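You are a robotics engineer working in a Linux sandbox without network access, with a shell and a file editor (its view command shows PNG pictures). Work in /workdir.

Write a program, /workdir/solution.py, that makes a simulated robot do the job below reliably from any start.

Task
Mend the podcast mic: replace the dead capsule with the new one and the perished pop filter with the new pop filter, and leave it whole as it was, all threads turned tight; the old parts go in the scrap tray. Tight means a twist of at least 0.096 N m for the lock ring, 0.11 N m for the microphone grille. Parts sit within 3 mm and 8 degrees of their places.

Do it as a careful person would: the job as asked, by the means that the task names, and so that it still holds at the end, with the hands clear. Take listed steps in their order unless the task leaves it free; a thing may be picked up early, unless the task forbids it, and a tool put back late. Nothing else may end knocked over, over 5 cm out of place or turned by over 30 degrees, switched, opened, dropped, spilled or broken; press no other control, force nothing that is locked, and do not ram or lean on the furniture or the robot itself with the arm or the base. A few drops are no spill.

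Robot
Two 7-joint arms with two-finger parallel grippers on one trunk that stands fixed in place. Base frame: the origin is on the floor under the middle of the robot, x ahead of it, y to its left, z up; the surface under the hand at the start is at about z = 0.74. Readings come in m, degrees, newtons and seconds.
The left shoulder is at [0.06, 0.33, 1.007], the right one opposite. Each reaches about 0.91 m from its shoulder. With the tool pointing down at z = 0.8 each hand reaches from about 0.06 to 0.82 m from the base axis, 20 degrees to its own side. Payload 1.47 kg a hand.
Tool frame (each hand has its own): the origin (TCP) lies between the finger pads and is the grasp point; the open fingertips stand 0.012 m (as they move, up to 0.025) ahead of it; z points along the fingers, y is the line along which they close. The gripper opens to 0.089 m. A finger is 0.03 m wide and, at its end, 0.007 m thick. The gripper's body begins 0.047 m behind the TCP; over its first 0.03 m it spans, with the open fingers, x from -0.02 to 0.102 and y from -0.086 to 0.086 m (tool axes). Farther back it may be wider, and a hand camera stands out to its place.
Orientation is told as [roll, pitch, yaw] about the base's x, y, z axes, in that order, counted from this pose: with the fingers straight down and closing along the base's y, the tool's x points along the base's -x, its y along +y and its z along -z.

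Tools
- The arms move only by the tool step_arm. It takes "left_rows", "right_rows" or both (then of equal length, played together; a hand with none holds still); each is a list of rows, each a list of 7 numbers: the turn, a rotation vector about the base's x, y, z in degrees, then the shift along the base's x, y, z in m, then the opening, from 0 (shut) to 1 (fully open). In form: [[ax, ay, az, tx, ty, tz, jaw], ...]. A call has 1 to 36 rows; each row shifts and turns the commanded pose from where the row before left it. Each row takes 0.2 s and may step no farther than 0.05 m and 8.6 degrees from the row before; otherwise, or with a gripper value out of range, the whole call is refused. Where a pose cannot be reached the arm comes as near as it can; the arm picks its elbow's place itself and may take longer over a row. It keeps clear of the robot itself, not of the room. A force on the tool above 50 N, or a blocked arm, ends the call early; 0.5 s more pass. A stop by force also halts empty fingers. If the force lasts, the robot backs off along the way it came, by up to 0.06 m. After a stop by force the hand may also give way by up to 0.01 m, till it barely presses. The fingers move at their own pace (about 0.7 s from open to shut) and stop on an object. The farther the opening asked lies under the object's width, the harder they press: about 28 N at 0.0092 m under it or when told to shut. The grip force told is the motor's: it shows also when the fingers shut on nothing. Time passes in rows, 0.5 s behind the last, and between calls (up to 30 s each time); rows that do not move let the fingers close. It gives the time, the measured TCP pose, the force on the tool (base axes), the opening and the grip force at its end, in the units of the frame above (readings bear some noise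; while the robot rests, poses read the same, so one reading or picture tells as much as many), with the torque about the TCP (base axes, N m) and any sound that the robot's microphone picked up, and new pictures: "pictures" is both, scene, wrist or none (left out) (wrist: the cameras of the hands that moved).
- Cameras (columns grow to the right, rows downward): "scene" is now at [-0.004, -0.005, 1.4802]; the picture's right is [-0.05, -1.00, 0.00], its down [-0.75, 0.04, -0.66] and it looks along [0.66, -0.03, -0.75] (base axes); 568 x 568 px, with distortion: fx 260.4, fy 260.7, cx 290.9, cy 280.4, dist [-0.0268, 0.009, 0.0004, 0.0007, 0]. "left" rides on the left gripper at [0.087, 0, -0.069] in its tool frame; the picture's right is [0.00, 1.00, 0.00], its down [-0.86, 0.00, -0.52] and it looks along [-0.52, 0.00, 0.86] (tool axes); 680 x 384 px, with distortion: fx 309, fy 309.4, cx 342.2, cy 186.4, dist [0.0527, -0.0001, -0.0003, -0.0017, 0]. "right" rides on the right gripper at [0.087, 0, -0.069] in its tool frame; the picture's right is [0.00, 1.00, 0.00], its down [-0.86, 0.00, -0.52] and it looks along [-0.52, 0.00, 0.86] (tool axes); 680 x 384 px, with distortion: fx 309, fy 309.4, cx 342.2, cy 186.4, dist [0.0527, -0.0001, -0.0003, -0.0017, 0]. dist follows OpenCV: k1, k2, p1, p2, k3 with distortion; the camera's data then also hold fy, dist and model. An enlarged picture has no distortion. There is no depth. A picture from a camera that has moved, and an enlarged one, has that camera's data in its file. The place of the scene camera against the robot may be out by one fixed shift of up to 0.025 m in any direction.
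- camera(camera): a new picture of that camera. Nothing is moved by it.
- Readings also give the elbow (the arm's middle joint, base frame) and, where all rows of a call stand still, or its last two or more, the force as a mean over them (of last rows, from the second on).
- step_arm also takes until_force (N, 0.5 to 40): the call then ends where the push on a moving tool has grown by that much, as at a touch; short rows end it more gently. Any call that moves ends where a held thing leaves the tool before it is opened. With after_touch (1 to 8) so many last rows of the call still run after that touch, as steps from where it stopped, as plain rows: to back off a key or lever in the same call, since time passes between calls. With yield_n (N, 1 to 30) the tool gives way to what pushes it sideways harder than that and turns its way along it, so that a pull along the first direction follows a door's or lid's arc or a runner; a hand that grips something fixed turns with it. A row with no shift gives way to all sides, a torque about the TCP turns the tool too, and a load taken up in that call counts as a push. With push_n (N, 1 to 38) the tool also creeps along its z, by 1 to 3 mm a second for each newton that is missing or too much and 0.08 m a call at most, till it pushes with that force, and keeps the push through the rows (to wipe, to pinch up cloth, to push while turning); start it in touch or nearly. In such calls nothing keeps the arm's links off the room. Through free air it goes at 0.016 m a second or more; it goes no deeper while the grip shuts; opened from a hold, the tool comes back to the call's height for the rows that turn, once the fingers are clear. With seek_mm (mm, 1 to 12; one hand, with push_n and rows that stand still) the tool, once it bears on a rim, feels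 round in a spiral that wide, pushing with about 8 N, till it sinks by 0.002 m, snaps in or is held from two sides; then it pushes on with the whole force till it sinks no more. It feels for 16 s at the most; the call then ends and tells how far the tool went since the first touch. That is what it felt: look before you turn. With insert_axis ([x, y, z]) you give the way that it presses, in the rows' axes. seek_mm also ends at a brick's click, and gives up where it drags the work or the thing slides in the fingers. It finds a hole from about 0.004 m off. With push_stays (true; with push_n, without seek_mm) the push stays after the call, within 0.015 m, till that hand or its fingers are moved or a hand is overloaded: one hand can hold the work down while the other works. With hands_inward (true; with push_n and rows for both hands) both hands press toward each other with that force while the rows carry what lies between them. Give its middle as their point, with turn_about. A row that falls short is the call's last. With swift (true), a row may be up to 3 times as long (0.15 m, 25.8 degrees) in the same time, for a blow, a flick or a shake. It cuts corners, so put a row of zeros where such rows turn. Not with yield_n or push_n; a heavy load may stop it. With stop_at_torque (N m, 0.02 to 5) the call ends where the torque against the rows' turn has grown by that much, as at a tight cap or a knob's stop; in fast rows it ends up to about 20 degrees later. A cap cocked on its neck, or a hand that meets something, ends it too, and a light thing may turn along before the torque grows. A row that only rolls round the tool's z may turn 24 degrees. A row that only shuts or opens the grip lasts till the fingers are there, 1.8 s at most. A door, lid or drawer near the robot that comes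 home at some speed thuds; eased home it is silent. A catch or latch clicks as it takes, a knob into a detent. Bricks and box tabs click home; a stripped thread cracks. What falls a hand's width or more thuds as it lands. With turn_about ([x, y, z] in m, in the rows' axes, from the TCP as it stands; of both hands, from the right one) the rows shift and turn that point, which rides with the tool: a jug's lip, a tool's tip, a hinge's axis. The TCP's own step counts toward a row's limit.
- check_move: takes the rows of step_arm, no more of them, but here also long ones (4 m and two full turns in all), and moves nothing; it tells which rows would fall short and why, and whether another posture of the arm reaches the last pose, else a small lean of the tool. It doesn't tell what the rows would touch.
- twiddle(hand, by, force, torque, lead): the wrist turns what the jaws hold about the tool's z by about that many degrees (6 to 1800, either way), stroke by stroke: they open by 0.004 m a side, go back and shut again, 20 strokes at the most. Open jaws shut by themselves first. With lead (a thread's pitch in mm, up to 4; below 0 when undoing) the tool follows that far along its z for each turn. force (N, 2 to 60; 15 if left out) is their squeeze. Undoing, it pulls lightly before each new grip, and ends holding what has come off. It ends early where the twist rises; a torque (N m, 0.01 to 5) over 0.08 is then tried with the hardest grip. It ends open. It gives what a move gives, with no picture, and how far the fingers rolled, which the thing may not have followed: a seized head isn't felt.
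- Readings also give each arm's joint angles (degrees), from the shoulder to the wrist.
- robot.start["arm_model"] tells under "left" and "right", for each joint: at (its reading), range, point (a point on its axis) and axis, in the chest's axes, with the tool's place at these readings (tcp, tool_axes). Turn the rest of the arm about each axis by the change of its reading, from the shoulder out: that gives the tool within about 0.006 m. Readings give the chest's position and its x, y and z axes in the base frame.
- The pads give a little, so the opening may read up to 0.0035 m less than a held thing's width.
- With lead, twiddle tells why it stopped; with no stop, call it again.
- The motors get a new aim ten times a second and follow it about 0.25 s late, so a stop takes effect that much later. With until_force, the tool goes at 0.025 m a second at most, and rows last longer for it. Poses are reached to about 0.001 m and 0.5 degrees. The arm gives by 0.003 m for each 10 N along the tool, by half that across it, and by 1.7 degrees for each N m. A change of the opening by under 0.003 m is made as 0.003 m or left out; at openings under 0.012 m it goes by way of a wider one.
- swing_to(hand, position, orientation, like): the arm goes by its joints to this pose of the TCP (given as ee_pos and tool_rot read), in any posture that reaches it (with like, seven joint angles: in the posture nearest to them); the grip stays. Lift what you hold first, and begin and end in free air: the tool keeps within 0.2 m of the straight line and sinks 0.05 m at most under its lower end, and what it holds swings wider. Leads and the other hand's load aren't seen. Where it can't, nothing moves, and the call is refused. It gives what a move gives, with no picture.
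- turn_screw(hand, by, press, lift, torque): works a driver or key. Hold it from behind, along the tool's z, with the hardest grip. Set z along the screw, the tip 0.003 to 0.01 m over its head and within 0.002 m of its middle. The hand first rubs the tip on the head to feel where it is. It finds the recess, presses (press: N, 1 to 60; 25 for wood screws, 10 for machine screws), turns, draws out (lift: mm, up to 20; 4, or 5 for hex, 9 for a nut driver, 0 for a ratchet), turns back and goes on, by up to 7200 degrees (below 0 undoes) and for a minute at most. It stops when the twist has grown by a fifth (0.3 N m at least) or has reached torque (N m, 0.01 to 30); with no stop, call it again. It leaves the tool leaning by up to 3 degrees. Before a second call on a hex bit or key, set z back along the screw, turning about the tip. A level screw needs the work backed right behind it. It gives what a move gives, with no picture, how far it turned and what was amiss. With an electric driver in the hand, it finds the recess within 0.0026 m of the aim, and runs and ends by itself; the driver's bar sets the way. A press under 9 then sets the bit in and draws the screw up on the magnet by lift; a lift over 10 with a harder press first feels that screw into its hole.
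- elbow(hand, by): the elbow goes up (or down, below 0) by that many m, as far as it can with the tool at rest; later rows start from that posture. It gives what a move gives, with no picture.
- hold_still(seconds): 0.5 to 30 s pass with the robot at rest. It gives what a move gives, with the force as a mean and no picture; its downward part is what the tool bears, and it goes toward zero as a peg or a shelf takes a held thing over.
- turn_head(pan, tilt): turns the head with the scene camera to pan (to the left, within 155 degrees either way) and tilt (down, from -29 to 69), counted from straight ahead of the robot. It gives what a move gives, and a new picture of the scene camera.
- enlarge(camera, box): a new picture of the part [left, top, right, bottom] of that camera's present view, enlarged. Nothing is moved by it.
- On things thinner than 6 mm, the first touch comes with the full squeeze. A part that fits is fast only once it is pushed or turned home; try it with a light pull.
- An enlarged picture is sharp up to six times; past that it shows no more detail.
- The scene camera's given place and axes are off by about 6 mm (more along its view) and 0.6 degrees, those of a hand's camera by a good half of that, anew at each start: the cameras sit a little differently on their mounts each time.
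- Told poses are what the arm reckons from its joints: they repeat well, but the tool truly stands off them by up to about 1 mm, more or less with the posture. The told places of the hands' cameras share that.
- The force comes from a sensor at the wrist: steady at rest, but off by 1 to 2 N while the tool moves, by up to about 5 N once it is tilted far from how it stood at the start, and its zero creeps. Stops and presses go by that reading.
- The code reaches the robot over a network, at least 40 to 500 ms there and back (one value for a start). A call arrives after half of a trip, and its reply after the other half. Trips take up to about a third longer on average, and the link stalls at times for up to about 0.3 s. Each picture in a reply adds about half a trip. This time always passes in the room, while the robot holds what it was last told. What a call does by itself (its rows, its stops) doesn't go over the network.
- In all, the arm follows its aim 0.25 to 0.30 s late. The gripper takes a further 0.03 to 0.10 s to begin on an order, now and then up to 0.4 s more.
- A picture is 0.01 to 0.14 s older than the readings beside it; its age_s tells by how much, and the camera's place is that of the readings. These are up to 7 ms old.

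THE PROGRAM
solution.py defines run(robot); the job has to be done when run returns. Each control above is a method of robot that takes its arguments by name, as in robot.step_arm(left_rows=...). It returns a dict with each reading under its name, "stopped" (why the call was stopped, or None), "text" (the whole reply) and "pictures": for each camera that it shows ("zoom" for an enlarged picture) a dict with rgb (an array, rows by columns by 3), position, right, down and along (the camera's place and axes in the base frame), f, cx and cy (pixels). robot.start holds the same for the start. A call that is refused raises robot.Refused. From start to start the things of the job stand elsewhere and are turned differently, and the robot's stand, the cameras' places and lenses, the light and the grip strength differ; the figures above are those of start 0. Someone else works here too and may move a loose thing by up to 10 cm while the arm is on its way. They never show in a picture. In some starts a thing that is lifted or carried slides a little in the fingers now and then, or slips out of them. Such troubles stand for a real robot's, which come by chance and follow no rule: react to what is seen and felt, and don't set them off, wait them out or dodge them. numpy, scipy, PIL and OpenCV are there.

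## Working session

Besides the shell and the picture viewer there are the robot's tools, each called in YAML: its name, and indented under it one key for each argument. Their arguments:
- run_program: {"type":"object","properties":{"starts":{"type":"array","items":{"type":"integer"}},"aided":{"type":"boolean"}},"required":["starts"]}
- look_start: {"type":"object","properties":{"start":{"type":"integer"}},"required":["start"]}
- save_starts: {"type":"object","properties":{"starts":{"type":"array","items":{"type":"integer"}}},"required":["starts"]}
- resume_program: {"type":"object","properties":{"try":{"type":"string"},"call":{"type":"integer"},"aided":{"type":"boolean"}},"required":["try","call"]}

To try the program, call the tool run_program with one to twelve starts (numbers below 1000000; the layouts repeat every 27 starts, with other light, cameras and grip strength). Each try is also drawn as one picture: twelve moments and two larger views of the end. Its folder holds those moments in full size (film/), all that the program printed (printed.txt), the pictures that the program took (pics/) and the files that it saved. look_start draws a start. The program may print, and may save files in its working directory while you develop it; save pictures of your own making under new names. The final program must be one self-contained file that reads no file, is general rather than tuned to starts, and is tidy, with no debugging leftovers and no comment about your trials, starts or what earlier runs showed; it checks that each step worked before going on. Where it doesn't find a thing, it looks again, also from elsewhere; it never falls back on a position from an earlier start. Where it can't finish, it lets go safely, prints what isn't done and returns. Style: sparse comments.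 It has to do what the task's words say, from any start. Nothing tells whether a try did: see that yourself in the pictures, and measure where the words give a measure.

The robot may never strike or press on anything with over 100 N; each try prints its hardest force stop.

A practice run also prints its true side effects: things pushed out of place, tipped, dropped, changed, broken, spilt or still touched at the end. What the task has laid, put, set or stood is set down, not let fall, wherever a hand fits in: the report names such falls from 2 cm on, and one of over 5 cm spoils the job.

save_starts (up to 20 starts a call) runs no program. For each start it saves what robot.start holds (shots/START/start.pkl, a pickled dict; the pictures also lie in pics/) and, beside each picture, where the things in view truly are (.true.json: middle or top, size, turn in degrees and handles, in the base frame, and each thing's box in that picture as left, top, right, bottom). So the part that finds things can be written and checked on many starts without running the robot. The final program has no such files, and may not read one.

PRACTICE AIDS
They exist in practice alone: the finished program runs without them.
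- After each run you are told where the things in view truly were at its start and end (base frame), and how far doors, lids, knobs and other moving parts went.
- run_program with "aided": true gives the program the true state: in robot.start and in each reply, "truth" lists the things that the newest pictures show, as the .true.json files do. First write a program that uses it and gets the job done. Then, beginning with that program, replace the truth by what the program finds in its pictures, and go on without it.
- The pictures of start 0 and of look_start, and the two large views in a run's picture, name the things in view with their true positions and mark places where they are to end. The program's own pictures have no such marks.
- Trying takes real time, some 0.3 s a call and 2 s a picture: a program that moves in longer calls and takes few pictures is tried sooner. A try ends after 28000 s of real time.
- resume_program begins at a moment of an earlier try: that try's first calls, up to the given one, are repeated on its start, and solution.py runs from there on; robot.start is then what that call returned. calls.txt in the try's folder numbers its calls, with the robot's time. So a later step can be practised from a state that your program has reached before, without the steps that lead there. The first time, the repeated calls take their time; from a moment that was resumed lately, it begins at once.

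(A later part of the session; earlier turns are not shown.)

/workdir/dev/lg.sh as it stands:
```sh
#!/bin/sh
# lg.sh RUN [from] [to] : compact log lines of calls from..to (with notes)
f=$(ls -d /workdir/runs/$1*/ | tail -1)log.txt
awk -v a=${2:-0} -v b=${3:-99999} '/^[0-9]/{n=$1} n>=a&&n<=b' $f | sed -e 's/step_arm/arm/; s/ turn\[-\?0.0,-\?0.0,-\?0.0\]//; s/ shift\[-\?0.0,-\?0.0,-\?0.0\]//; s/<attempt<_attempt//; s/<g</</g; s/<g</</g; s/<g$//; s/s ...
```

run_program:
  starts: [0,2,3,4,5,6]
  aided: true

```text
start 0: the program ran to its end; ended at 729 s after 439 calls; force stops 0; side effects: none; picture: runs/048_start0/film.png
truly, at the start (base frame, m): podcast mic middle [0.661, -0.014, 0.795], turned -71.0 degrees; new capsule middle [0.551, -0.198, 0.765], turned 117.0 degrees; new pop filter middle [0.596, -0.252, 0.755], turned 33.0 degrees; foam windshield middle [0.661, -0.014, 0.875], turned -71.0 degrees; microphone grille middle [0.661, -0.014, 0.86], turned -71.0 degrees; scrap top [0.673, 0.18, 0.744], turned -112.0 degrees; scrap tray middle [0.673, 0.18, 0.752], turned -112.0 degrees
truly, at the end (base frame, m): podcast mic middle [0.662, -0.013, 0.795], turned -71.0 degrees; foam windshield middle [0.662, -0.013, 0.875], turned -68.0 degrees; microphone grille middle [0.662, -0.013, 0.86], turned 63.0 degrees; dead capsule middle [0.67, 0.161, 0.763], turned -61.0 degrees; perished pop filter middle [0.672, 0.21, 0.753], turned -19.0 degrees; scrap top [0.674, 0.18, 0.744], turned -112.0 degrees; spares board middle [0.584, -0.331, 0.745], turned -72.0 degrees; red tour t-shirt middle [0.6, 0.651, 0.781], its own corners (two of the hem, then the upper outer ends) [[0.464, 0.695, 0.742], [0.6, 0.669, 0.741], [0.514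, 0.574, 0.743], [0.53, 0.73, 0.741]], the middle of its top edge [0.739, 0.642, 0.749], 13% lying open; scrap tray middle [0.674, 0.18, 0.752], turned -112.0 degrees
Trouble: the damping ring does not sit right
The mic is mended.
t 729 calls 440 cpu 50

start 2: the program ran to its end; ended at 539 s after 372 calls; force stops 1, the hardest at 78 N; side effects: none; picture: runs/048_start2/film.png
truly, at the start (base frame, m): podcast mic middle [0.642, 0.101, 0.795], turned -82.0 degrees; new capsule middle [0.646, -0.104, 0.765], turned -31.0 degrees; new pop filter middle [0.726, -0.131, 0.755], turned -44.0 degrees; foam windshield middle [0.642, 0.101, 0.875], turned -82.0 degrees; microphone grille middle [0.642, 0.101, 0.86], turned -82.0 degrees; scrap top [0.637, 0.364, 0.744], turned -88.0 degrees; scrap tray middle [0.637, 0.364, 0.752], turned -88.0 degrees
truly, at the end (base frame, m): podcast mic middle [0.642, 0.101, 0.795], turned -82.0 degrees; new capsule middle [0.641, 0.101, 0.855], turned -13.0 degrees; damping ring middle [0.641, 0.101, 0.857], turned -54.0 degrees; resonator cap middle [0.555, -0.105, 0.745], turned -114.0 degrees; new pop filter middle [0.726, -0.131, 0.755], turned -44.0 degrees; foam windshield middle [0.553, -0.012, 0.768], turned -87.0 degrees; lock ring middle [0.648, 0.24, 0.75], turned 114.0 degrees; microphone grille middle [0.573, 0.265, 0.773], turned 148.0 degrees; dead capsule middle [0.689, 0.326, 0.763], turned 48.0 degrees; perished pop filter middle [0.647, 0.35, 0.753], turned -50.0 degrees; scrap top [0.646, 0.369, 0.744], turned -88.0 degrees; scrap tray middle [0.646, 0.369, 0.752], turned -88.0 degrees
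Trouble: the damping ring does not sit right
Trouble: the left hand did not get to [0.534 0.276 0.78 ]
Trouble: the fingers are not round the lock ring
Trouble: the fingers are not round the lock ring
Trouble: the fingers did not get hold of the lock ring
Trouble: the fingers are not round the lock ring
Trouble: the fingers are not round the lock ring
Trouble: the fingers are not round the lock ring
Not done: fit the lock ring; fit the resonator cap; fit the new pop filter; fit the grille; fit the foam windshield
t 539 calls 373 cpu 52

start 3: the program ran to its end; ended at 677 s after 437 calls; force stops 0; side effects: none; picture: runs/048_start3/film.png
truly, at the start (base frame, m): podcast mic middle [0.612, 0.037, 0.795], turned -70.0 degrees; new capsule middle [0.493, -0.273, 0.765], turned -88.0 degrees; new pop filter middle [0.557, -0.251, 0.755], turned -162.0 degrees; foam windshield middle [0.612, 0.037, 0.875], turned -70.0 degrees; microphone grille middle [0.612, 0.037, 0.86], turned -70.0 degrees; scrap top [0.478, 0.249, 0.744], turned -82.0 degrees; scrap tray middle [0.478, 0.249, 0.752], turned -82.0 degrees; spares board middle [0.561, -0.276, 0.745], turned -68.0 degrees; microphone leaflet middle [0.844, -0.093, 0.873], turned -96.0 degrees
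truly, at the end (base frame, m): podcast mic middle [0.611, 0.037, 0.795], turned -70.0 degrees; foam windshield middle [0.612, 0.037, 0.875], turned -61.0 degrees; microphone grille middle [0.611, 0.037, 0.86], turned 121.0 degrees; dead capsule middle [0.469, 0.279, 0.763], turned 41.0 degrees; perished pop filter middle [0.488, 0.232, 0.753], turned -44.0 degrees; scrap top [0.479, 0.249, 0.744], turned -82.0 degrees; scrap tray middle [0.479, 0.249, 0.752], turned -82.0 degrees; spares board middle [0.561, -0.276, 0.745], turned -68.0 degrees; red tour t-shirt middle [0.55, 0.701, 0.781], its own corners (two of the hem, then the upper outer ends) [[0.414, 0.745, 0.742], [0.55, 0.719, 0.741], [0.464, 0.624, 0.743], [0.48, 0.779, 0.741]], the middle of its top edge [0.689, 0.692, 0.749], 13% lying open
Trouble: the damping ring does not sit right
The mic is mended.
t 676 calls 438 cpu 50

start 4: the program ran to its end; ended at 861 s after 471 calls; force stops 0; side effects: none; picture: runs/048_start4/film.png
truly, at the start (base frame, m): podcast mic middle [0.617, 0.027, 0.795], turned -50.0 degrees; new capsule middle [0.57, -0.252, 0.765], turned -18.0 degrees; new pop filter middle [0.658, -0.184, 0.755], turned 150.0 degrees; foam windshield middle [0.617, 0.027, 0.875], turned -50.0 degrees; microphone grille middle [0.617, 0.027, 0.86], turned -50.0 degrees; scrap top [0.613, 0.298, 0.744], turned -123.0 degrees; scrap tray middle [0.613, 0.298, 0.752], turned -123.0 degrees; spares board middle [0.597, -0.279, 0.745], turned -91.0 degrees
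truly, at the end (base frame, m): podcast mic middle [0.618, 0.027, 0.795], turned -50.0 degrees; foam windshield middle [0.618, 0.028, 0.875], turned -49.0 degrees; microphone grille middle [0.618, 0.027, 0.86], turned -25.0 degrees; dead capsule middle [0.637, 0.314, 0.763], turned -12.0 degrees; perished pop filter middle [0.599, 0.285, 0.753], turned -15.0 degrees; scrap top [0.613, 0.298, 0.744], turned -123.0 degrees; spares board middle [0.597, -0.279, 0.745], turned -91.0 degrees; scrap tray middle [0.613, 0.298, 0.752], turned -123.0 degrees
Trouble: the grille does not sit right
The mic is mended.
t 860 calls 472 cpu 52

start 5: the program ran to its end; ended at 858 s after 467 calls; force stops 0; side effects: none; picture: runs/048_start5/film.png
truly, at the start (base frame, m): podcast mic middle [0.494, 0.044, 0.795], turned -131.0 degrees; new capsule middle [0.498, -0.336, 0.765], turned -141.0 degrees; new pop filter middle [0.562, -0.25, 0.755], turned 170.0 degrees; foam windshield middle [0.494, 0.044, 0.875], turned -131.0 degrees; microphone grille middle [0.494, 0.044, 0.86], turned -131.0 degrees; scrap top [0.521, 0.276, 0.744], turned -52.0 degrees; spares board middle [0.545, -0.311, 0.745], turned -101.0 degrees; scrap tray middle [0.521, 0.276, 0.752], turned -52.0 degrees; microphone leaflet middle [0.836, -0.091, 0.873], turned -86.0 degrees
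truly, at the end (base frame, m): podcast mic middle [0.494, 0.044, 0.795], turned -131.0 degrees; foam windshield middle [0.495, 0.044, 0.875], turned -129.0 degrees; lock ring middle [0.494, 0.044, 0.855], turned -7.0 degrees; microphone grille middle [0.494, 0.044, 0.86], turned 8.0 degrees; dead capsule middle [0.534, 0.261, 0.763], turned -96.0 degrees; perished pop filter middle [0.51, 0.304, 0.753], turned -38.0 degrees; scrap top [0.521, 0.276, 0.744], turned -52.0 degrees; scrap tray middle [0.521, 0.276, 0.752], turned -52.0 degrees; spares board middle [0.545, -0.311, 0.745], turned -101.0 degrees; red tour t-shirt middle [0.55, 0.701, 0.781], its own corners (two of the hem, then the upper outer ends) [[0.414, 0.745, 0.742], [0.55, 0.719, 0.741], [0.464, 0.624, 0.743], [0.48, 0.78, 0.741]], the middle of its top edge [0.689, 0.692, 0.749], 13% lying open
Trouble: the foam windshield does not sit right
Trouble: the foam windshield does not sit right
The mic is mended.
t 858 calls 468 cpu 56

start 6: the program ran to its end; ended at 392 s after 210 calls; force stops 0; side effects: none; picture: runs/048_start6/film.png
truly, at the start (base frame, m): podcast mic middle [0.637, 0.098, 0.795], turned -100.0 degrees; new capsule middle [0.755, -0.024, 0.759], turned 152.0 degrees; new pop filter middle [0.77, -0.167, 0.755], turned -121.0 degrees; foam windshield middle [0.637, 0.098, 0.875], turned -100.0 degrees; microphone grille middle [0.637, 0.098, 0.86], turned -100.0 degrees; scrap top [0.666, 0.359, 0.744], turned -107.0 degrees; spares board middle [0.732, -0.195, 0.745], turned -99.0 degrees; scrap tray middle [0.666, 0.359, 0.752], turned -107.0 degrees
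truly, at the end (base frame, m): podcast mic middle [0.637, 0.098, 0.795], turned -100.0 degrees; new capsule middle [0.755, -0.024, 0.759], turned 152.0 degrees; damping ring middle [0.512, 0.159, 0.744], turned -88.0 degrees; resonator cap middle [0.601, -0.094, 0.745], turned -27.0 degrees; new pop filter middle [0.77, -0.167, 0.755], turned -121.0 degrees; foam windshield middle [0.574, 0.227, 0.768], turned -79.0 degrees; lock ring middle [0.732, 0.2, 0.75], turned 94.0 degrees; microphone grille middle [0.558, -0.018, 0.773], turned 94.0 degrees; dead capsule middle [0.688, 0.378, 0.763], turned -63.0 degrees; perished pop filter middle [0.655, 0.345, 0.753], turned -67.0 degrees; scrap top [0.666, 0.359, 0.744], turned -107.0 degrees; scrap tray middle [0.666, 0.359, 0.752], turned -107.0 degrees
Trouble: the new capsule does not stay put
Trouble: the new capsule is out of reach
Trouble: the new capsule is out of reach
Trouble: the new capsule is out of reach
Trouble: the new capsule is out of reach
Trouble: the new capsule is out of reach
Not done: fit the new capsule; fit the damping ring; fit the lock ring; fit the resonator cap; fit the new pop filter; fit the grille; fit the foam windshield
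t 392 calls 211 cpu 27
```

```bash
cd /workdir; for s in 0 2 3 4 5; do echo == $s; grep '^# ONMIC\|^# SCREW\|^# !!' runs/048_start$s/log.txt | cut -c1-200; done; grep -n 'STEP' runs/048_start2/log.txt
```

```text
== 0
# ONMIC new capsule 0.0008 err[-0.3, -0.2, -0.1] tilt0 q0.76 d[0.0, 0.0, -2.2] t0.0 | col[0.2, -0.27, -0.47, 0.03] n102 True
# ONMIC damping ring 0.0021 err[-0.2, -0.3, 0.1] tilt0 q0.86 d[0.0, 0.0, -0.9] t0.0 | col[-0.44, -0.43, -0.83, 0.04] n27 True
# ONMIC damping ring 0.0013 err[-0.2, -0.6, 0.1] tilt0 q0.87 d[0.0, 0.0, -1.7] t0.0 | col[-0.46, -0.44, -0.78, 0.04] n28 True
# SCREW lock ring 1074.9298
# ONMIC lock ring 0.0005 err[0.9, 0.4, -0.4] tilt0 q0.86 d[0.0, 0.0, -2.5] t0.0 | col[0.09, 0.0, -0.46, 0.07] n72 True
# ONMIC resonator cap 0.0013 err[-0.1, -0.5, -0.4] tilt0 q0.82 d[0.0, 0.0, -1.7] t0.0 | col[0.12, 0.01, -0.09, 0.05] n72 True
# ONMIC new pop filter 0.0011 err[-0.1, -0.6, 0.0] tilt0 q0.85 d[0.0, 0.0, -1.9] t0.0 | col[-0.39, 0.47, -0.75, 0.01] n72 True
# SCREW grille 1070.0171
# ONMIC grille 0.0012 err[0.1, -0.6, -0.5] tilt0 q0.82 d[0.0, 0.0, -1.8] t0.0 | col[0.1, 0.01, -0.44, 0.18] n224 True
# ONMIC foam windshield 0.0008 err[0.3, 0.2, -0.5] tilt0 q0.88 d[0.0, 0.0, -2.2] t0.0 | col[0.34, -1.12, -0.7, 0.01] n204 True
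== 2
# ONMIC new capsule 0.0004 err[0.2, -0.9, -0.1] tilt0 q0.87 d[0.0, 0.0, -2.6] t0.0 | col[0.21, -0.33, -0.81, 0.02] n102 True
# ONMIC damping ring 0.0023 err[-0.8, -1.0, 0.1] tilt0 q0.67 d[0.0, 0.0, -0.7] t0.0 | col[-0.47, -0.46, -1.19, 0.05] n28 True
# !! park raised the left hand did not get to [0.534 0.276 0.78 ]
# ONMIC damping ring -0.0003 err[0.3, -0.9, 0.1] tilt0 q0.93 d[0.0, 0.0, -3.3] t0.0 | col[-0.43, -0.47, -1.29, 0.04] n28 True
== 3
# ONMIC new capsule -0.0002 err[-0.5, -0.4, -0.1] tilt0 q0.86 d[0.0, 0.0, -3.2] t0.0 | col[0.19, -0.24, -0.46, 0.03] n106 True
# ONMIC damping ring 0.0024 err[-1.5, -0.3, 0.1] tilt0 q0.83 d[0.0, 0.0, -0.6] t0.0 | col[-0.42, -0.42, -0.72, 0.05] n35 True
# ONMIC damping ring 0.0006 err[-1.5, -0.2, 0.1] tilt0 q0.90 d[0.0, 0.0, -2.4] t0.0 | col[-0.4, -0.43, -0.67, 0.05] n35 True
# SCREW lock ring 1077.0522
# ONMIC lock ring 0.0001 err[-0.5, -0.3, -0.4] tilt0 q0.86 d[0.0, 0.0, -2.9] t0.0 | col[0.1, -0.01, -0.3, 0.06] n71 True
# ONMIC resonator cap 0.0008 err[-1.5, -0.4, -0.4] tilt0 q0.84 d[0.0, 0.0, -2.2] t0.0 | col[0.12, -0.0, -0.02, 0.05] n75 True
# ONMIC new pop filter 0.0012 err[-1.5, -0.3, 0.0] tilt0 q0.88 d[0.0, 0.0, -1.8] t0.0 | col[-0.39, 0.47, -0.56, 0.02] n69 True
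# SCREW grille 1078.8523
# ONMIC grille 0.0009 err[-0.5, -0.3, -0.5] tilt0 q0.80 d[0.0, 0.0, -2.1] t0.0 | col[0.09, 0.01, -0.44, 0.19] n222 True
# ONMIC foam windshield 0.001 err[-1.4, -0.3, -0.5] tilt0 q0.88 d[0.0, 0.0, -2.0] t0.0 | col[0.34, -1.13, -0.42, 0.02] n207 True
== 4
# ONMIC new capsule 0.0006 err[0.6, 0.2, -0.1] tilt0 q0.86 d[0.0, 0.0, -2.4] t0.0 | col[0.19, -0.34, -0.49, 0.03] n102 True
# ONMIC damping ring 0.0015 err[0.6, -0.9, 0.1] tilt0 q0.73 d[0.0, 0.0, -1.5] t0.0 | col[-0.5, -0.42, -0.65, 0.04] n27 True
# SCREW lock ring 1088.2379
# ONMIC lock ring -0.0017 err[0.6, 0.2, -0.4] tilt0 q0.55 d[0.0, 0.0, -4.7] t0.0 | col[0.09, -0.01, -0.32, 0.05] n67 True
# ONMIC resonator cap 0.0012 err[0.8, 0.2, -0.4] tilt0 q0.84 d[0.0, 0.0, -1.8] t0.0 | col[0.12, -0.0, -0.15, 0.05] n72 True
# ONMIC new pop filter -0.0001 err[1.3, 0.6, 0.0] tilt0 q0.60 d[0.0, 0.0, -3.1] t0.0 | col[-0.39, 0.47, -0.58, 0.01] n72 True
# SCREW grille 1078.1412
# ONMIC grille 0.0021 err[1.0, 0.0, -0.5] tilt0 q0.72 d[0.0, 0.0, -0.9] t0.0 | col[0.09, 0.01, -0.28, 0.17] n224 True
# SCREW grille 1071.9472
# ONMIC grille 0.002 err[0.8, 0.2, -0.5] tilt0 q0.74 d[0.0, 0.0, -1.0] t0.0 | col[0.09, 0.02, -0.32, 0.17] n224 True
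# ONMIC foam windshield 0.001 err[0.7, -0.8, -0.5] tilt0 q0.85 d[0.0, 0.0, -2.0] t0.0 | col[0.34, -1.15, -0.49, 0.02] n204 True
== 5
# ONMIC new capsule 0.0013 err[-1.2, -0.5, -0.1] tilt0 q0.79 d[0.0, 0.0, -1.7] t0.0 | col[0.18, -0.29, -0.56, 0.03] n105 True
# ONMIC damping ring 0.0009 err[-0.1, -0.4, 0.1] tilt0 q0.90 d[0.0, 0.0, -2.1] t0.0 | col[-0.45, -0.43, -0.61, 0.05] n32 True
# SCREW lock ring 1075.5358
# ONMIC lock ring -0.0004 err[-0.2, -0.4, -0.4] tilt0 q0.84 d[0.0, 0.0, -3.4] t0.0 | col[0.08, 0.0, -0.19, 0.09] n70 True
# ONMIC resonator cap 0.0008 err[-1.0, -0.5, -0.4] tilt0 q0.82 d[0.0, 0.0, -2.2] t0.0 | col[0.11, 0.01, 0.21, 0.07] n73 True
# ONMIC new pop filter 0.0015 err[-1.2, -0.5, 0.0] tilt0 q0.76 d[0.0, 0.0, -1.5] t0.0 | col[-0.4, 0.49, -0.37, 0.01] n72 True
# SCREW grille 1072.9317
# ONMIC grille 0.0003 err[-0.2, -0.5, -0.5] tilt0 q0.77 d[0.0, 0.0, -2.7] t0.0 | col[0.11, 0.01, -0.45, 0.25] n222 True
# ONMIC foam windshield None err[-1.1, 0.6, -0.5] tilt0 q0.48 d[0.0, 0.0, -1.7] t0.0
# ONMIC foam windshield None err[0.0, 0.5, -0.5] tilt0 q0.43 d[0.0, 0.0, -3.2] t0.0
# ONMIC foam windshield 0.0014 err[-0.9, -0.4, -0.5] tilt0 q0.84 d[0.0, 0.0, -1.6] t0.0 | col[0.34, -1.15, -0.34, 0.01] n208 True
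# ONMIC foam windshield 0.0013 err[-0.9, -0.4, -0.5] tilt0 q0.84 d[0.0, 0.0, -1.7] t0.0 | col[0.34, -1.15, -0.29, 0.01] n208 True
4:# ==== STEP get_ready t 0.0 call 3
36:# ==== STEP take_off foam windshield t 38.3 call 30
59:# ==== STEP take_off grille t 65.2 call 48
101:# ==== STEP take_off perished pop filter t 129.3 call 85
127:# ==== STEP take_off resonator cap t 156.8 call 106
152:# ==== STEP take_off lock ring t 184.8 call 126
196:# ==== STEP take_off damping ring t 253.7 call 165
223:# ==== STEP take_off dead capsule t 284.7 call 187
256:# ==== STEP scrap dead capsule t 315.4 call 212
257:# ==== STEP scrap perished pop filter t 315.4 call 212
258:# ==== STEP put_on new capsule t 315.4 call 212
305:# ==== STEP put_on damping ring t 373.5 call 249
387:# ==== STEP put_on lock ring t 455.5 call 313
```

View /workdir/runs/048_start2/film.png

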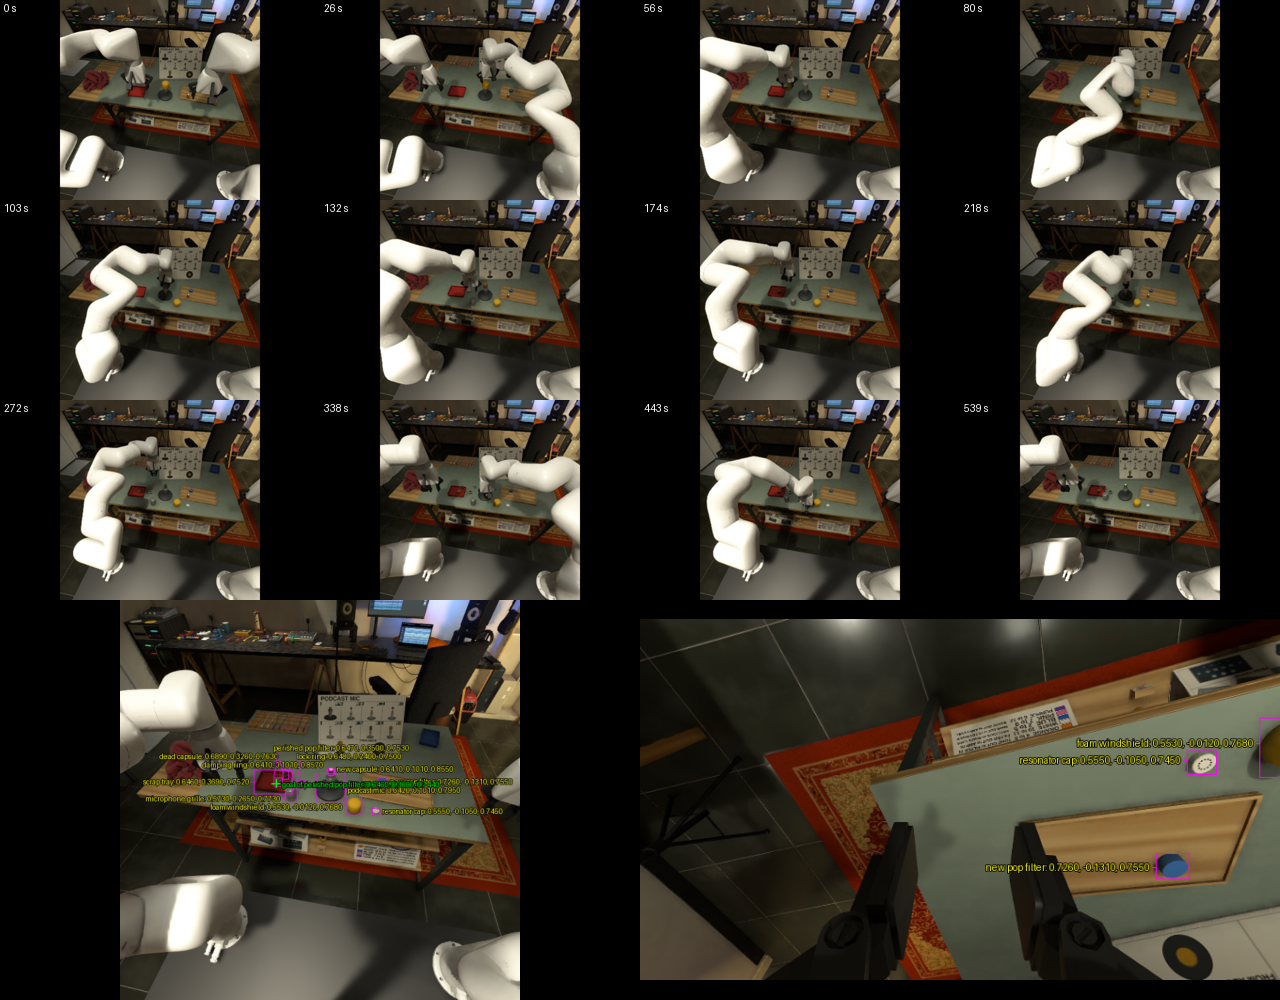

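```bash
cd /workdir; W=330 dev/lg.sh 048_start2 268 345 | grep -v 'enlarge\|camera'; grep '^# SIGHT' runs/048_start2/log.txt | head -12 | cut -c1-150
```

```text
268 399.4 arm L n2 turn[0.0,0.0,-0.5] shift[-0.3,-0.1,14.3] jaw0.0436 -> p[0.6408,0.1004,0.9248] r[-0.3,0.1,-6.6] F[-0.4,0.2,0.0] M[-0.03,-0.06,0.0] gap0.0436 g0.0 j[6,34,22,79,-13,69,-158] @move<go<fly<travel<go_over_mic
# MIC [0.6412, 0.1001] true [0.642, 0.101, 0.795] yaw -82.0 q0.92 d[0.0, 0.3, 0.0] t0.0
270 402.6 arm L n11 turn[0.2,-0.1,-0.0] shift[0.3,-0.2,-45.7] jaw0.0436 until_force=6 -> p[0.6411,0.0998,0.8794] r[-0.1,-0.4,-6.6] F[-0.6,0.5,0.3] M[-0.06,-0.08,0.0] gap0.0436 g0.0 j[6,36,22,83,-14,63,-157] @move<lower<pull_off<take_off<put_on<attempt
271 404.4 arm L n1 jaw0.0220 -> p[0.6411,0.0998,0.8792] r[-0.1,-0.4,-6.6] F[-0.6,0.5,0.4] M[-0.06,-0.09,0.0] gap0.0272 g16.4 j[6,36,22,84,-14,62,-157] @jaws<close_on<pull_off<take_off<put_on<attempt
272 406.0 arm L n5 shift[0.0,0.0,23.1] jaw0.0220 until_force=8 -> p[0.6417,0.1,0.9019] r[-0.1,-0.4,-6.6] F[-0.3,0.5,0.5] M[-0.05,-0.04,-0.01] gap0.0272 g17.1 j[5,35,22,82,-14,66,-157] @move<pull_off<take_off<put_on
273 407.0 arm L n2 shift[0.0,0.0,15.0] jaw0.0220 -> p[0.6414,0.0994,0.9167] r[-0.1,-0.4,-6.6] F[-0.4,0.2,0.1] M[-0.03,-0.06,0.01] gap0.0272 g16.3 j[6,34,22,80,-13,68,-157] @move<go<pull_off<take_off<put_on<attempt
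# INSPECT damping ring True held [0.2, 0.0, 25.3] err[-0.6, -0.6, 0.9] tilt0 q0.95 d[-0.1, 0.0, 5.5] t0.7
275 409.9 arm L n8 turn[0.1,0.2,45.1] shift[-107.3,176.2,-6.1] jaw0.0220 -> p[0.5346,0.276,0.9112] r[0.0,-0.2,38.3] F[-0.2,0.4,0.2] M[-0.05,-0.03,0.0] gap0.0272 g16.0 j[-8,5,15,121,-2,54,-134] @move<go<fly<travel<set_down<park
277 412.5 arm L n8 turn[-0.0,0.0,-23.5] shift[191.8,-63.0,0.0] jaw0.0220 -> p[0.726,0.2134,0.9109] r[0.1,0.0,14.9] F[-0.7,0.4,-0.1] M[-0.08,-0.11,0.0] gap0.0272 g16.4 j[1,48,16,58,-12,76,-150] @move<go<fly<travel<set_down<park
279 414.1 arm L n3 turn[-0.0,-0.0,-0.8] shift[12.0,-12.1,0.1] jaw0.0220 -> p[0.7376,0.2011,0.9114] r[0.1,-0.1,14.5] F[-0.3,0.3,-0.2] M[-0.04,-0.04,0.01] gap0.0272 g15.8 j[4,53,16,49,-13,80,-150] @move<go<fly<travel<set_down<park
281 417.1 arm L n10 turn[-0.0,0.0,-19.1] shift[-227.9,-129.0,-0.1] jaw0.0220 -> p[0.5098,0.0716,0.9112] r[0.1,0.2,-4.7] F[0.4,0.4,0.6] M[-0.06,0.06,0.01] gap0.0272 g16.8 j[3,14,29,111,-8,57,-149] @move<go<fly<travel<set_down<park
# INSPECT damping ring True held [0.2, 0.0, 25.3] err[-1.4, -0.3, 1.4] tilt1 q0.95 d[-0.1, 0.0, 4.2] t1.5
284 420.2 arm L n8 shift[24.0,204.1,-130.7] jaw0.0220 -> p[0.5493,0.2478,0.8314] r[-1.1,-2.0,-4.9] F[-0.4,-0.2,2.6] M[-0.09,-0.08,0.01] gap0.0268 g16.3 j[-10,15,20,123,-6,40,-171] STOP row 8 (left hand): the force on the tool passed its limit at 78 N (the readings are from after the stop); the commanded pose is now the measured 
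# !! park raised the left hand did not get to [0.534 0.276 0.78 ]
# INSPECT damping ring True held [0.1, 0.0, 23.6] err[-0.2, -1.6, 0.3] tilt1 q0.90 d[-0.1, 0.0, 5.9] t1.0
286 423.1 arm L n9 turn[1.3,1.9,0.0] shift[0.0,0.0,79.3] jaw0.0220 -> p[0.5484,0.2474,0.9107] r[-0.1,-0.1,-5.0] F[-0.7,0.5,0.2] M[-0.06,-0.09,0.0] gap0.0268 g15.5 j[-10,9,21,117,-4,55,-173] EXTRA {'stops so far': '1,the hardest at 78 N'} @move<go<recover<_attempt2
287 425.4 arm L n8 turn[0.1,0.1,0.1] shift[-38.6,-175.5,0.0] jaw0.0220 -> p[0.5102,0.0722,0.9105] r[-0.1,-0.1,-4.9] F[-0.4,0.4,0.6] M[-0.06,-0.07,0.0] gap0.0268 g15.8 j[3,14,28,111,-8,57,-150] EXTRA {'stops so far': '1,the hardest at 78 N'} @move<go<fly<travel<set_down<park
# INSPECT damping ring True held [0.1, 0.0, 23.6] err[-0.9, -0.8, 0.4] tilt1 q0.95 d[-0.1, 0.0, 4.3] t1.7
290 427.8 arm L n5 shift[-0.1,-0.1,-130.6] jaw0.0220 -> p[0.5099,0.0716,0.7808] r[-0.2,-0.2,-4.9] F[-0.1,-0.4,0.6] M[0.04,-0.02,0.0] gap0.0268 g16.0 j[6,27,24,117,-17,39,-143] EXTRA {'stops so far': '1,the hardest at 78 N'} @move<go<set_down<park<recover
291 429.6 arm L n6 turn[0.1,0.1,-0.0] shift[0.0,0.0,-23.3] jaw0.0220 until_force=3 -> p[0.5098,0.0711,0.7652] r[-0.1,-0.1,-4.9] F[-0.4,0.2,0.5] M[-0.04,-0.06,0.01] gap0.0268 g16.4 j[7,29,23,117,-18,37,-142] STOP row 6 (left hand): the force on the tool changed by as much as was asked; the commanded pose now lies on the row's lin
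292 430.9 arm L n1 jaw0.0396 -> p[0.5096,0.0722,0.7654] r[-0.1,-0.1,-4.9] F[-0.2,0.0,0.5] M[0.01,-0.02,0.01] gap0.0392 g0.1 j[7,29,23,117,-18,37,-142] EXTRA {'stops so far': '1,the hardest at 78 N'} @jaws<set_down<park<recover<attempt
293 432.3 arm L n4 turn[0.1,0.1,0.0] shift[0.0,0.0,51.3] jaw0.0396 -> p[0.5093,0.0719,0.8172] r[-0.1,-0.1,-4.9] F[-0.4,0.5,-0.1] M[-0.07,-0.07,0.01] gap0.0392 g0.1 j[5,23,27,116,-14,44,-145] EXTRA {'stops so far': '1,the hardest at 78 N'} @move<go<set_down<park<recover
# SIGHT damping ring True [0.51, 0.0715, 0.74] err[-0.0, -0.5, 0.5] tilt0 q0.98 d[0.2, 0.4, 0.0] t0.0 | col[-0.39, -0.34, -1.34, 0.03] n52 True
295 434.0 arm L n1 jaw0.0512 -> p[0.5093,0.0719,0.8168] r[-0.1,-0.1,-4.9] F[-0.5,0.6,0.0] M[-0.09,-0.08,0.01] gap0.0511 g0.0 j[5,23,26,116,-14,44,-145] EXTRA {'stops so far': '1,the hardest at 78 N'} @jaws<recover<_attempt2
296 436.2 arm L n8 turn[0.1,0.1,-0.0] shift[0.0,0.0,93.7] jaw0.0512 -> p[0.5099,0.0718,0.9103] r[0.0,0.2,-4.9] F[-0.6,0.5,0.1] M[-0.07,-0.09,0.01] gap0.0511 g0.0 j[2,14,30,111,-8,57,-149] EXTRA {'stops so far': '1,the hardest at 78 N'} @move<recover<_attempt2
297 437.7 arm L n4 shift[0.5,-0.3,-94.2] jaw0.0436 -> p[0.51,0.0719,0.8157] r[0.1,0.2,-4.9] F[-0.5,0.7,0.2] M[-0.1,-0.08,0.0] gap0.0432 g0.1 j[4,24,27,116,-15,44,-145] EXTRA {'stops so far': '1,the hardest at 78 N'} @move<go<fly<travel<pick<fetch
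# SIGHT damping ring True [0.5097, 0.0716, 0.74] err[-0.3, -0.4, 0.5] tilt0 q0.99 d[-0.3, 0.2, 0.0] t0.0 | col[-0.4, -0.35, -1.3, 0.04] n53 True
299 439.7 arm L n3 turn[-0.1,-0.1,-0.0] shift[-0.3,0.0,-37.2] jaw0.0436 -> p[0.5109,0.0712,0.7789] r[0.0,0.2,-4.9] F[-0.5,0.2,0.5] M[-0.03,-0.07,0.0] gap0.0432 g0.0 j[6,28,25,116,-18,40,-142] EXTRA {'stops so far': '1,the hardest at 78 N'} @move<go<pick<fetch<put_on<attempt
300 441.1 arm L n4 turn[-0.0,-0.1,0.0] shift[0.0,0.0,-12.5] jaw0.0436 until_force=5 -> p[0.5103,0.072,0.767] r[0.0,0.2,-4.9] F[-0.5,0.2,0.0] M[-0.03,-0.08,0.02] gap0.0432 g0.0 j[6,29,24,116,-19,38,-142] EXTRA {'stops so far': '1,the hardest at 78 N'} @move<lower<pick<fetch<put_on<attempt
# SIGHT damping ring True [0.51, 0.0716, 0.74] err[0.0, -0.4, 0.5] tilt0 q0.97 d[0.3, -0.1, 0.0] t0.0
302 443.2 arm L n1 jaw0.0220 -> p[0.5102,0.0723,0.7667] r[0.0,0.2,-4.9] F[-0.6,0.3,0.2] M[-0.04,-0.09,0.02] gap0.0268 g16.4 j[6,29,24,116,-19,38,-142] EXTRA {'stops so far': '1,the hardest at 78 N'} @jaws<close_on<pick<fetch<put_on<attempt
303 444.4 arm L n3 shift[0.0,0.0,20.0] jaw0.0220 -> p[0.5101,0.0719,0.7868] r[0.0,0.2,-4.8] F[-1.1,0.3,0.1] M[-0.03,-0.17,0.0] gap0.0268 g16.8 j[5,27,26,116,-18,41,-143] EXTRA {'stops so far': '1,the hardest at 78 N'} @move<go<pick<fetch<put_on<attempt
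304 446.2 arm L n5 shift[0.0,0.0,125.9] jaw0.0220 -> p[0.5101,0.0716,0.913] r[0.0,0.2,-4.9] F[-0.3,0.3,0.6] M[-0.05,-0.06,0.01] gap0.0268 g16.7 j[1,14,31,110,-9,58,-149] EXTRA {'stops so far': '1,the hardest at 78 N'} @move<go<fly<travel<go_over_mic
305 448.1 arm L n6 turn[-0.0,-0.0,-1.7] shift[131.1,28.5,12.5] jaw0.0220 -> p[0.6414,0.1004,0.9244] r[0.2,-0.1,-6.5] F[-0.1,0.7,0.4] M[-0.1,-0.02,0.0] gap0.0268 g16.5 j[3,35,26,79,-16,70,-156] EXTRA {'stops so far': '1,the hardest at 78 N'} @move<go<fly<travel<go_over_mic
# MIC [0.6413, 0.1001] true [0.642, 0.101, 0.795] yaw -82.0 q0.91 d[0.3, -0.0, 0.0] t0.0
# INSPECT damping ring True held [0.0, 0.0, 26.7] err[0.4, -0.5, 0.2] tilt0 q0.98 d[0.0, -0.0, 4.0] t0.6
308 449.9 arm L n2 shift[0.1,-0.1,0.0] jaw0.0220 -> p[0.6412,0.1004,0.9245] r[0.1,0.0,-6.5] F[-0.3,0.7,0.5] M[-0.11,-0.04,0.0] gap0.0268 g16.9 j[3,35,26,79,-16,70,-156] EXTRA {'stops so far': '1,the hardest at 78 N'} @move<go<insert<put_on
309 453.0 arm L n11 shift[0.0,0.0,-47.6] jaw0.0220 until_force=6 -> p[0.6414,0.0996,0.8794] r[0.1,0.0,-6.5] F[-0.8,0.6,1.0] M[-0.09,-0.12,0.0] gap0.0268 g16.5 j[3,38,26,83,-17,64,-155] STOP row 11 (left hand): the force on the tool changed by as much as was asked; the commanded pose now lies on the row's line,as far along as the
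310 454.0 arm L n1 jaw0.0436 -> p[0.6414,0.0996,0.8793] r[0.1,0.0,-6.5] F[-0.9,0.3,0.4] M[-0.04,-0.13,0.0] gap0.0432 g0.1 j[3,38,26,83,-17,64,-155] EXTRA {'stops so far': '1,the hardest at 78 N'} @jaws<put_on<_attempt2
311 455.5 arm L n4 turn[-0.1,0.0,0.0] shift[-0.1,0.5,41.3] jaw0.0436 -> p[0.6408,0.101,0.9207] r[0.1,0.0,-6.5] F[-0.4,0.3,0.1] M[-0.03,-0.06,0.01] gap0.0432 g0.0 j[3,35,26,79,-16,69,-156] EXTRA {'stops so far': '1,the hardest at 78 N'} @move<go<put_on<_attempt2
# ONMIC damping ring -0.0003 err[0.3, -0.9, 0.1] tilt0 q0.93 d[0.0, 0.0, -3.3] t0.0 | col[-0.43, -0.47, -1.29, 0.04] n28 True
# ==== STEP put_on lock ring t 455.5 call 313
313 457.7 arm L n4 turn[-0.1,0.0,70.0] jaw0.0510 -> p[0.6413,0.1009,0.9208] r[-0.3,0.1,63.7] F[-0.6,0.3,0.7] M[-0.04,-0.08,0.01] gap0.0511 g0.1 j[11,33,15,80,-9,68,-90] EXTRA {'stops so far': '1,the hardest at 78 N'} @move<go<fly<travel<pick<fetch
314 459.4 arm L n5 turn[0.1,0.1,12.8] shift[7.7,138.5,-10.0] jaw0.0510 -> p[0.6488,0.2384,0.9108] r[-0.2,0.2,76.1] F[-0.3,0.5,0.5] M[-0.08,-0.05,0.01] gap0.0511 g0.0 j[0,27,11,90,-5,63,-92] EXTRA {'stops so far': '1,the hardest at 78 N'} @move<go<fly<travel<pick<fetch
315 461.1 arm L n5 turn[0.1,0.0,0.0] shift[0.0,0.3,-92.8] jaw0.0510 -> p[0.649,0.2393,0.8179] r[-0.2,0.0,76.1] F[-0.3,0.4,0.0] M[-0.04,-0.04,0.01] gap0.0511 g0.1 j[0,34,10,96,-7,51,-91] EXTRA {'stops so far': '1,the hardest at 78 N'} @move<go<fly<travel<pick<fetch
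# SIGHT lock ring False [0.6488, 0.2394, 0.74] err[0.8, -0.6, 0.6] tilt0 q0.84 d[-0.5, 0.5, 0.0] t0.0 | col[0.12, -0.07, -1.27, 0.04] n119 False
# SIGHT lock ring True [0.5174, 0.3145, 0.74] err[-130.6, 74.5, 0.6] tilt0 q0.84 d[7.4, 2.5, 0.0] t0.0 | col[0.1, 0.04, -0.27, 0.39] n75 True
319 464.9 arm L n4 shift[0.0,0.0,92.8] jaw0.0510 -> p[0.6485,0.239,0.9114] r[-0.2,0.1,76.1] F[-0.8,0.4,0.3] M[-0.05,-0.12,0.01] gap0.0511 g0.1 j[0,27,11,90,-6,63,-92] EXTRA {'stops so far': '1,the hardest at 78 N'} @move<go<fly<travel<pick<fetch
320 467.1 arm L n8 turn[0.0,0.0,-53.2] shift[-131.4,75.2,-0.2] jaw0.0510 -> p[0.5168,0.315,0.911] r[0.1,-0.1,23.0] F[-0.7,0.0,0.0] M[0.01,-0.1,0.0] gap0.0511 g0.0 j[-14,1,16,125,-1,54,-155] EXTRA {'stops so far': '1,the hardest at 78 N'} @move<go<fly<travel<pick<fetch
321 468.7 arm L n5 shift[0.1,0.0,-92.7] jaw0.0510 -> p[0.5172,0.314,0.8179] r[0.2,0.1,23.1] F[-0.2,0.2,0.7] M[-0.02,-0.03,0.0] gap0.0511 g0.1 j[-13,12,15,130,-5,39,-151] EXTRA {'stops so far': '1,the hardest at 78 N'} @move<go<fly<travel<pick<fetch
# SIGHT lock ring False [0.5174, 0.3145, 0.74] err[-130.6, 74.5, 0.6] tilt0 q0.13 d[3.4, -8.2, 0.0] t0.0
# SIGHT lock ring True [0.5603, 0.2465, 0.74] err[-87.7, 6.5, 0.6] tilt0 q0.82 d[2.3, 0.5, 0.0] t0.0 | col[0.09, 0.05, -0.42, 0.42] n122 True
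325 472.2 arm L n4 shift[0.0,0.0,92.7] jaw0.0510 -> p[0.5176,0.3145,0.9113] r[0.1,-0.1,23.2] F[0.4,0.9,0.3] M[-0.12,0.03,-0.01] gap0.0511 g0.0 j[-13,2,15,125,-1,54,-154] EXTRA {'stops so far': '1,the hardest at 78 N'} @move<go<fly<travel<pick<fetch
326 473.6 arm L n4 turn[-0.0,0.0,12.5] shift[43.0,-68.0,-0.1] jaw0.0510 -> p[0.5613,0.2459,0.9108] r[0.1,-0.3,35.5] F[-0.1,0.5,0.9] M[-0.08,-0.03,0.01] gap0.0511 g0.0 j[-7,11,18,114,-4,56,-132] EXTRA {'stops so far': '1,the hardest at 78 N'} @move<go<fly<travel<pick<fetch
327 475.2 arm L n5 shift[-0.2,0.1,-92.7] jaw0.0510 -> p[0.5607,0.2463,0.8216] r[0.3,-0.4,35.5] F[-2.7,1.2,8.2] M[0.04,0.19,0.02] gap0.052 g2.3 j[-6,19,17,119,-9,43,-129] EXTRA {'stops so far': '1,the hardest at 78 N'} @move<go<fly<travel<pick<fetch
# SIGHT lock ring True [0.5632, 0.2505, 0.74] err[-84.8, 10.5, 0.6] tilt0 q0.81 d[2.9, 4.0, 0.0] t0.0 | col[0.09, 0.04, -0.37, 0.37] n118 True
329 477.1 arm L n2 turn[-0.4,0.1,0.0] shift[2.6,4.1,-29.6] jaw0.0510 -> p[0.5666,0.2512,0.7992] r[-0.7,-0.3,35.5] F[-3.3,2.9,17.8] M[-0.29,-0.12,-0.1] gap0.07 g22.7 j[-7,22,16,119,-9,39,-129] EXTRA {'stops so far': '1,the hardest at 78 N'} @move<go<pick<fetch<put_on<attempt
330 478.1 arm L n2 turn[0.4,0.7,0.0] shift[-3.4,-0.7,-8.0] jaw0.0510 -> p[0.565,0.2502,0.7893] r[-0.8,-0.1,35.5] F[0.0,3.2,14.5] M[-0.47,-0.35,0.04] gap0.0752 g20.4 j[-7,24,16,119,-10,38,-129] EXTRA {'stops so far': '1,the hardest at 78 N'} @move<go<pick<fetch<put_on<attempt
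331 479.6 arm L n6 turn[0.5,0.4,0.0] shift[0.0,0.0,-21.7] jaw0.0510 until_force=5 -> p[0.5644,0.2497,0.7824] r[0.0,-0.1,35.5] F[-0.2,0.9,0.0] M[-0.12,-0.04,0.0] gap0.0779 g20.0 j[-6,24,16,119,-10,38,-128] STOP row 4 (left hand): the force on the tool changed by as much as was asked; the commanded pose now lies on the row's line,
332 480.6 arm L n1 jaw0.0890 -> p[0.5643,0.2496,0.7837] r[0.0,-0.1,35.5] F[-0.6,0.9,0.4] M[-0.12,-0.08,-0.01] gap0.0887 g0.0 j[-6,24,16,119,-10,38,-128] EXTRA {'stops so far': '1,the hardest at 78 N'} @jaws<recover<_attempt2
333 483.2 arm L n10 turn[-0.1,0.1,0.0] shift[0.0,0.0,128.3] jaw0.0890 -> p[0.5642,0.2497,0.9114] r[0.0,0.0,35.5] F[-0.4,0.3,0.4] M[-0.04,-0.06,0.01] gap0.0887 g0.0 j[-8,12,19,113,-4,56,-132] EXTRA {'stops so far': '1,the hardest at 78 N'} @move<recover<_attempt2
334 484.7 arm L n1 turn[0.0,0.0,-19.5] shift[-1.2,0.8,0.0] jaw0.0510 -> p[0.5633,0.2502,0.9116] r[0.0,-0.1,16.2] F[-0.5,0.5,0.0] M[-0.06,-0.07,0.0] gap0.0508 g0.0 j[-10,11,20,113,-5,56,-151] EXTRA {'stops so far': '1,the hardest at 78 N'} @move<go<fly<travel<pick<fetch
335 486.4 arm L n5 turn[-0.0,0.1,0.0] shift[-0.1,0.2,-93.4] jaw0.0510 -> p[0.5655,0.2482,0.8229] r[-0.6,-0.4,16.0] F[0.9,-1.6,6.1] M[-0.17,-0.03,0.0] gap0.0527 g2.5 j[-9,20,19,118,-9,43,-149] EXTRA {'stops so far': '1,the hardest at 78 N'} @move<go<fly<travel<pick<fetch
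336 488.1 arm L n3 turn[0.5,0.5,0.0] shift[-2.3,2.3,-4.9] jaw0.0510 -> p[0.5643,0.2517,0.8189] r[0.3,0.0,15.9] F[-0.1,0.0,8.8] M[-0.28,-0.14,0.07] gap0.0544 g13.2 j[-9,20,19,118,-10,43,-148] EXTRA {'stops so far': '1,the hardest at 78 N'} @move<go<fly<travel<pick<fetch
# SIGHT lock ring True [0.5742, 0.2596, 0.74] err[-73.8, 19.6, 0.6] tilt0 q0.82 d[11.0, 9.1, 0.0] t0.0 | col[0.09, 0.04, -0.53, 0.41] n118 True
338 490.3 arm L n3 turn[-0.2,-0.1,1.2] shift[10.2,8.2,-0.7] jaw0.0510 -> p[0.573,0.2579,0.8192] r[0.0,0.2,16.8] F[-3.1,-2.2,12.3] M[-0.22,-0.03,-0.08] gap0.054 g12.1 j[-10,22,18,116,-10,44,-149] EXTRA {'stops so far': '1,the hardest at 78 N'} @move<go<fly<travel<pick<fetch
# SIGHT lock ring True [0.5743, 0.2597, 0.74] err[-73.7, 19.7, 0.6] tilt0 q0.79 d[0.0, 0.1, 0.0] t0.0 | col[0.08, 0.03, -0.54, 0.34] n117 True
340 492.8 arm L n2 turn[0.0,-0.1,0.0] shift[1.0,1.4,-27.7] jaw0.0510 -> p[0.5741,0.2637,0.7892] r[0.6,0.3,17.4] F[-0.3,3.1,8.6] M[0.03,0.02,0.0] gap0.0569 g4.7 j[-9,25,17,116,-12,40,-147] EXTRA {'stops so far': '1,the hardest at 78 N'} @move<go<pick<fetch<put_on<attempt
341 494.0 arm L n6 turn[-0.4,-0.4,-0.0] shift[0.0,0.0,-21.7] jaw0.0510 until_force=5 -> p[0.5738,0.2631,0.7903] r[0.0,-0.2,17.5] F[0.0,0.6,4.8] M[-0.03,-0.01,-0.01] gap0.0544 g3.9 j[-9,25,17,117,-11,39,-147] STOP row 3 (left hand): the force on the tool changed by as much as was asked; the commanded pose now lies on the row's li
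342 495.6 arm L n1 jaw0.0664 -> p[0.5734,0.263,0.7905] r[-0.3,-0.2,17.2] F[-0.4,1.1,4.5] M[-0.15,-0.04,0.0] gap0.07 g1.6 j[-10,25,18,117,-11,39,-148] EXTRA {'stops so far': '1,the hardest at 78 N'} @jaws<recover<_attempt2
343 498.2 arm L n10 turn[-0.1,0.2,0.0] shift[0.0,0.0,120.4] jaw0.0664 -> p[0.5718,0.2627,0.9089] r[-0.3,0.6,17.2] F[-0.7,0.5,0.7] M[-0.07,-0.1,0.0] gap0.0668 g0.1 j[-12,13,21,111,-5,57,-152] EXTRA {'stops so far': '1,the hardest at 78 N'} @move<recover<_attempt2
344 499.7 arm L n4 turn[0.0,0.0,-0.3] shift[0.5,-3.4,-92.7] jaw0.0510 -> p[0.5722,0.2583,0.8157] r[-0.2,0.4,16.7] F[-0.6,0.8,0.6] M[-0.11,-0.08,0.0] gap0.0508 g0.0 j[-10,22,19,116,-10,44,-149] EXTRA {'stops so far': '1,the hardest at 78 N'} @move<go<fly<travel<pick<fetch
# SIGHT lock ring True [0.5746, 0.2599, 0.74] err[-73.4, 19.9, 0.6] tilt0 q0.78 d[0.3, 0.2, 0.0] t0.0 | col[0.08, 0.03, -0.43, 0.35] n120 True
# SIGHT new capsule True [0.6481, -0.0999, 0.746] err[2.1, 4.1, -0.1] tilt0 q0.47 d[-13.5, 1.7, 0.0] t0.0 | q0.76 d[14.4, 3.8, 0.0] t0.0 | col[0.46, -
# SIGHT foam windshield True [0.5525, -0.0121, 0.74] err[-0.5, -0.1, 0.5] tilt0 q0.94 d[-0.0, -0.2, 0.0] t0.0 | col[0.37, -0.91, -1.24, 0.01] n207 Tru
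# SIGHT grille True [0.532, 0.1868, 0.74] err[0.0, -0.2, 0.5] tilt0 q0.77 d[0.7, 0.1, 0.0] t0.0 | col[0.16, -0.04, -1.19, 0.15] n216 True
# SIGHT perished pop filter True [0.6388, 0.3444, 0.744] err[-0.2, -0.6, 0.0] tilt0 q0.99 d[-0.1, 0.1, 0.0] t0.0 | col[0.41, -0.4, -1.11, 0.01] n70 Tr
# SIGHT resonator cap True [0.5553, -0.1054, 0.74] err[0.3, -0.4, 0.3] tilt0 q0.98 d[-0.2, 0.1, 0.0] t0.0 | col[0.11, 0.01, 0.1, 0.04] n73 True
# SIGHT lock ring True [0.6488, 0.2394, 0.74] err[0.8, -0.6, 0.6] tilt0 q0.89 d[0.6, -0.1, 0.0] t0.0 | col[0.11, -0.06, -0.82, 0.04] n117 True
# SIGHT damping ring True [0.7267, 0.2129, 0.74] err[-0.3, -0.1, 0.5] tilt0 q0.99 d[-0.6, -0.2, 0.0] t0.0 | col[-0.4, -0.35, -1.36, 0.03] n53 True
# SIGHT dead capsule False [0.6804, 0.3205, 0.744] err[-1.6, -0.5, -0.1] tilt0 q0.86 d[0.9, 0.0, 0.0] t0.0 | col[0.22, -0.07, -1.47, 0.02] n113 False
# SIGHT dead capsule False [0.684, 0.324, 0.74] err[2.0, 3.0, -4.1] tilt0 q0.74 d[-4.4, -1.0, 0.0] t0.0 | col[0.24, -0.06, -1.61, 0.03] n112 False
# SIGHT dead capsule False [0.633, 0.285, 0.74] err[-49.0, -36.0, -4.1] tilt0 q0.43 d[-8.5, 13.2, 0.0] t0.0
# SIGHT dead capsule True [0.6813, 0.3199, 0.746] err[-0.7, -1.1, 1.9] tilt0 q0.88 d[-1.2, 2.4, 0.0] t0.0 | col[0.18, 0.01, -1.17, 0.02] n104 True
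# SIGHT new capsule True [0.6463, -0.1041, 0.746] err[0.3, -0.1, -0.1] tilt0 q0.90 d[-1.7, -4.2, 0.0] t0.0 | col[0.43, -0.77, -1.04, 0.03] n109 True
```

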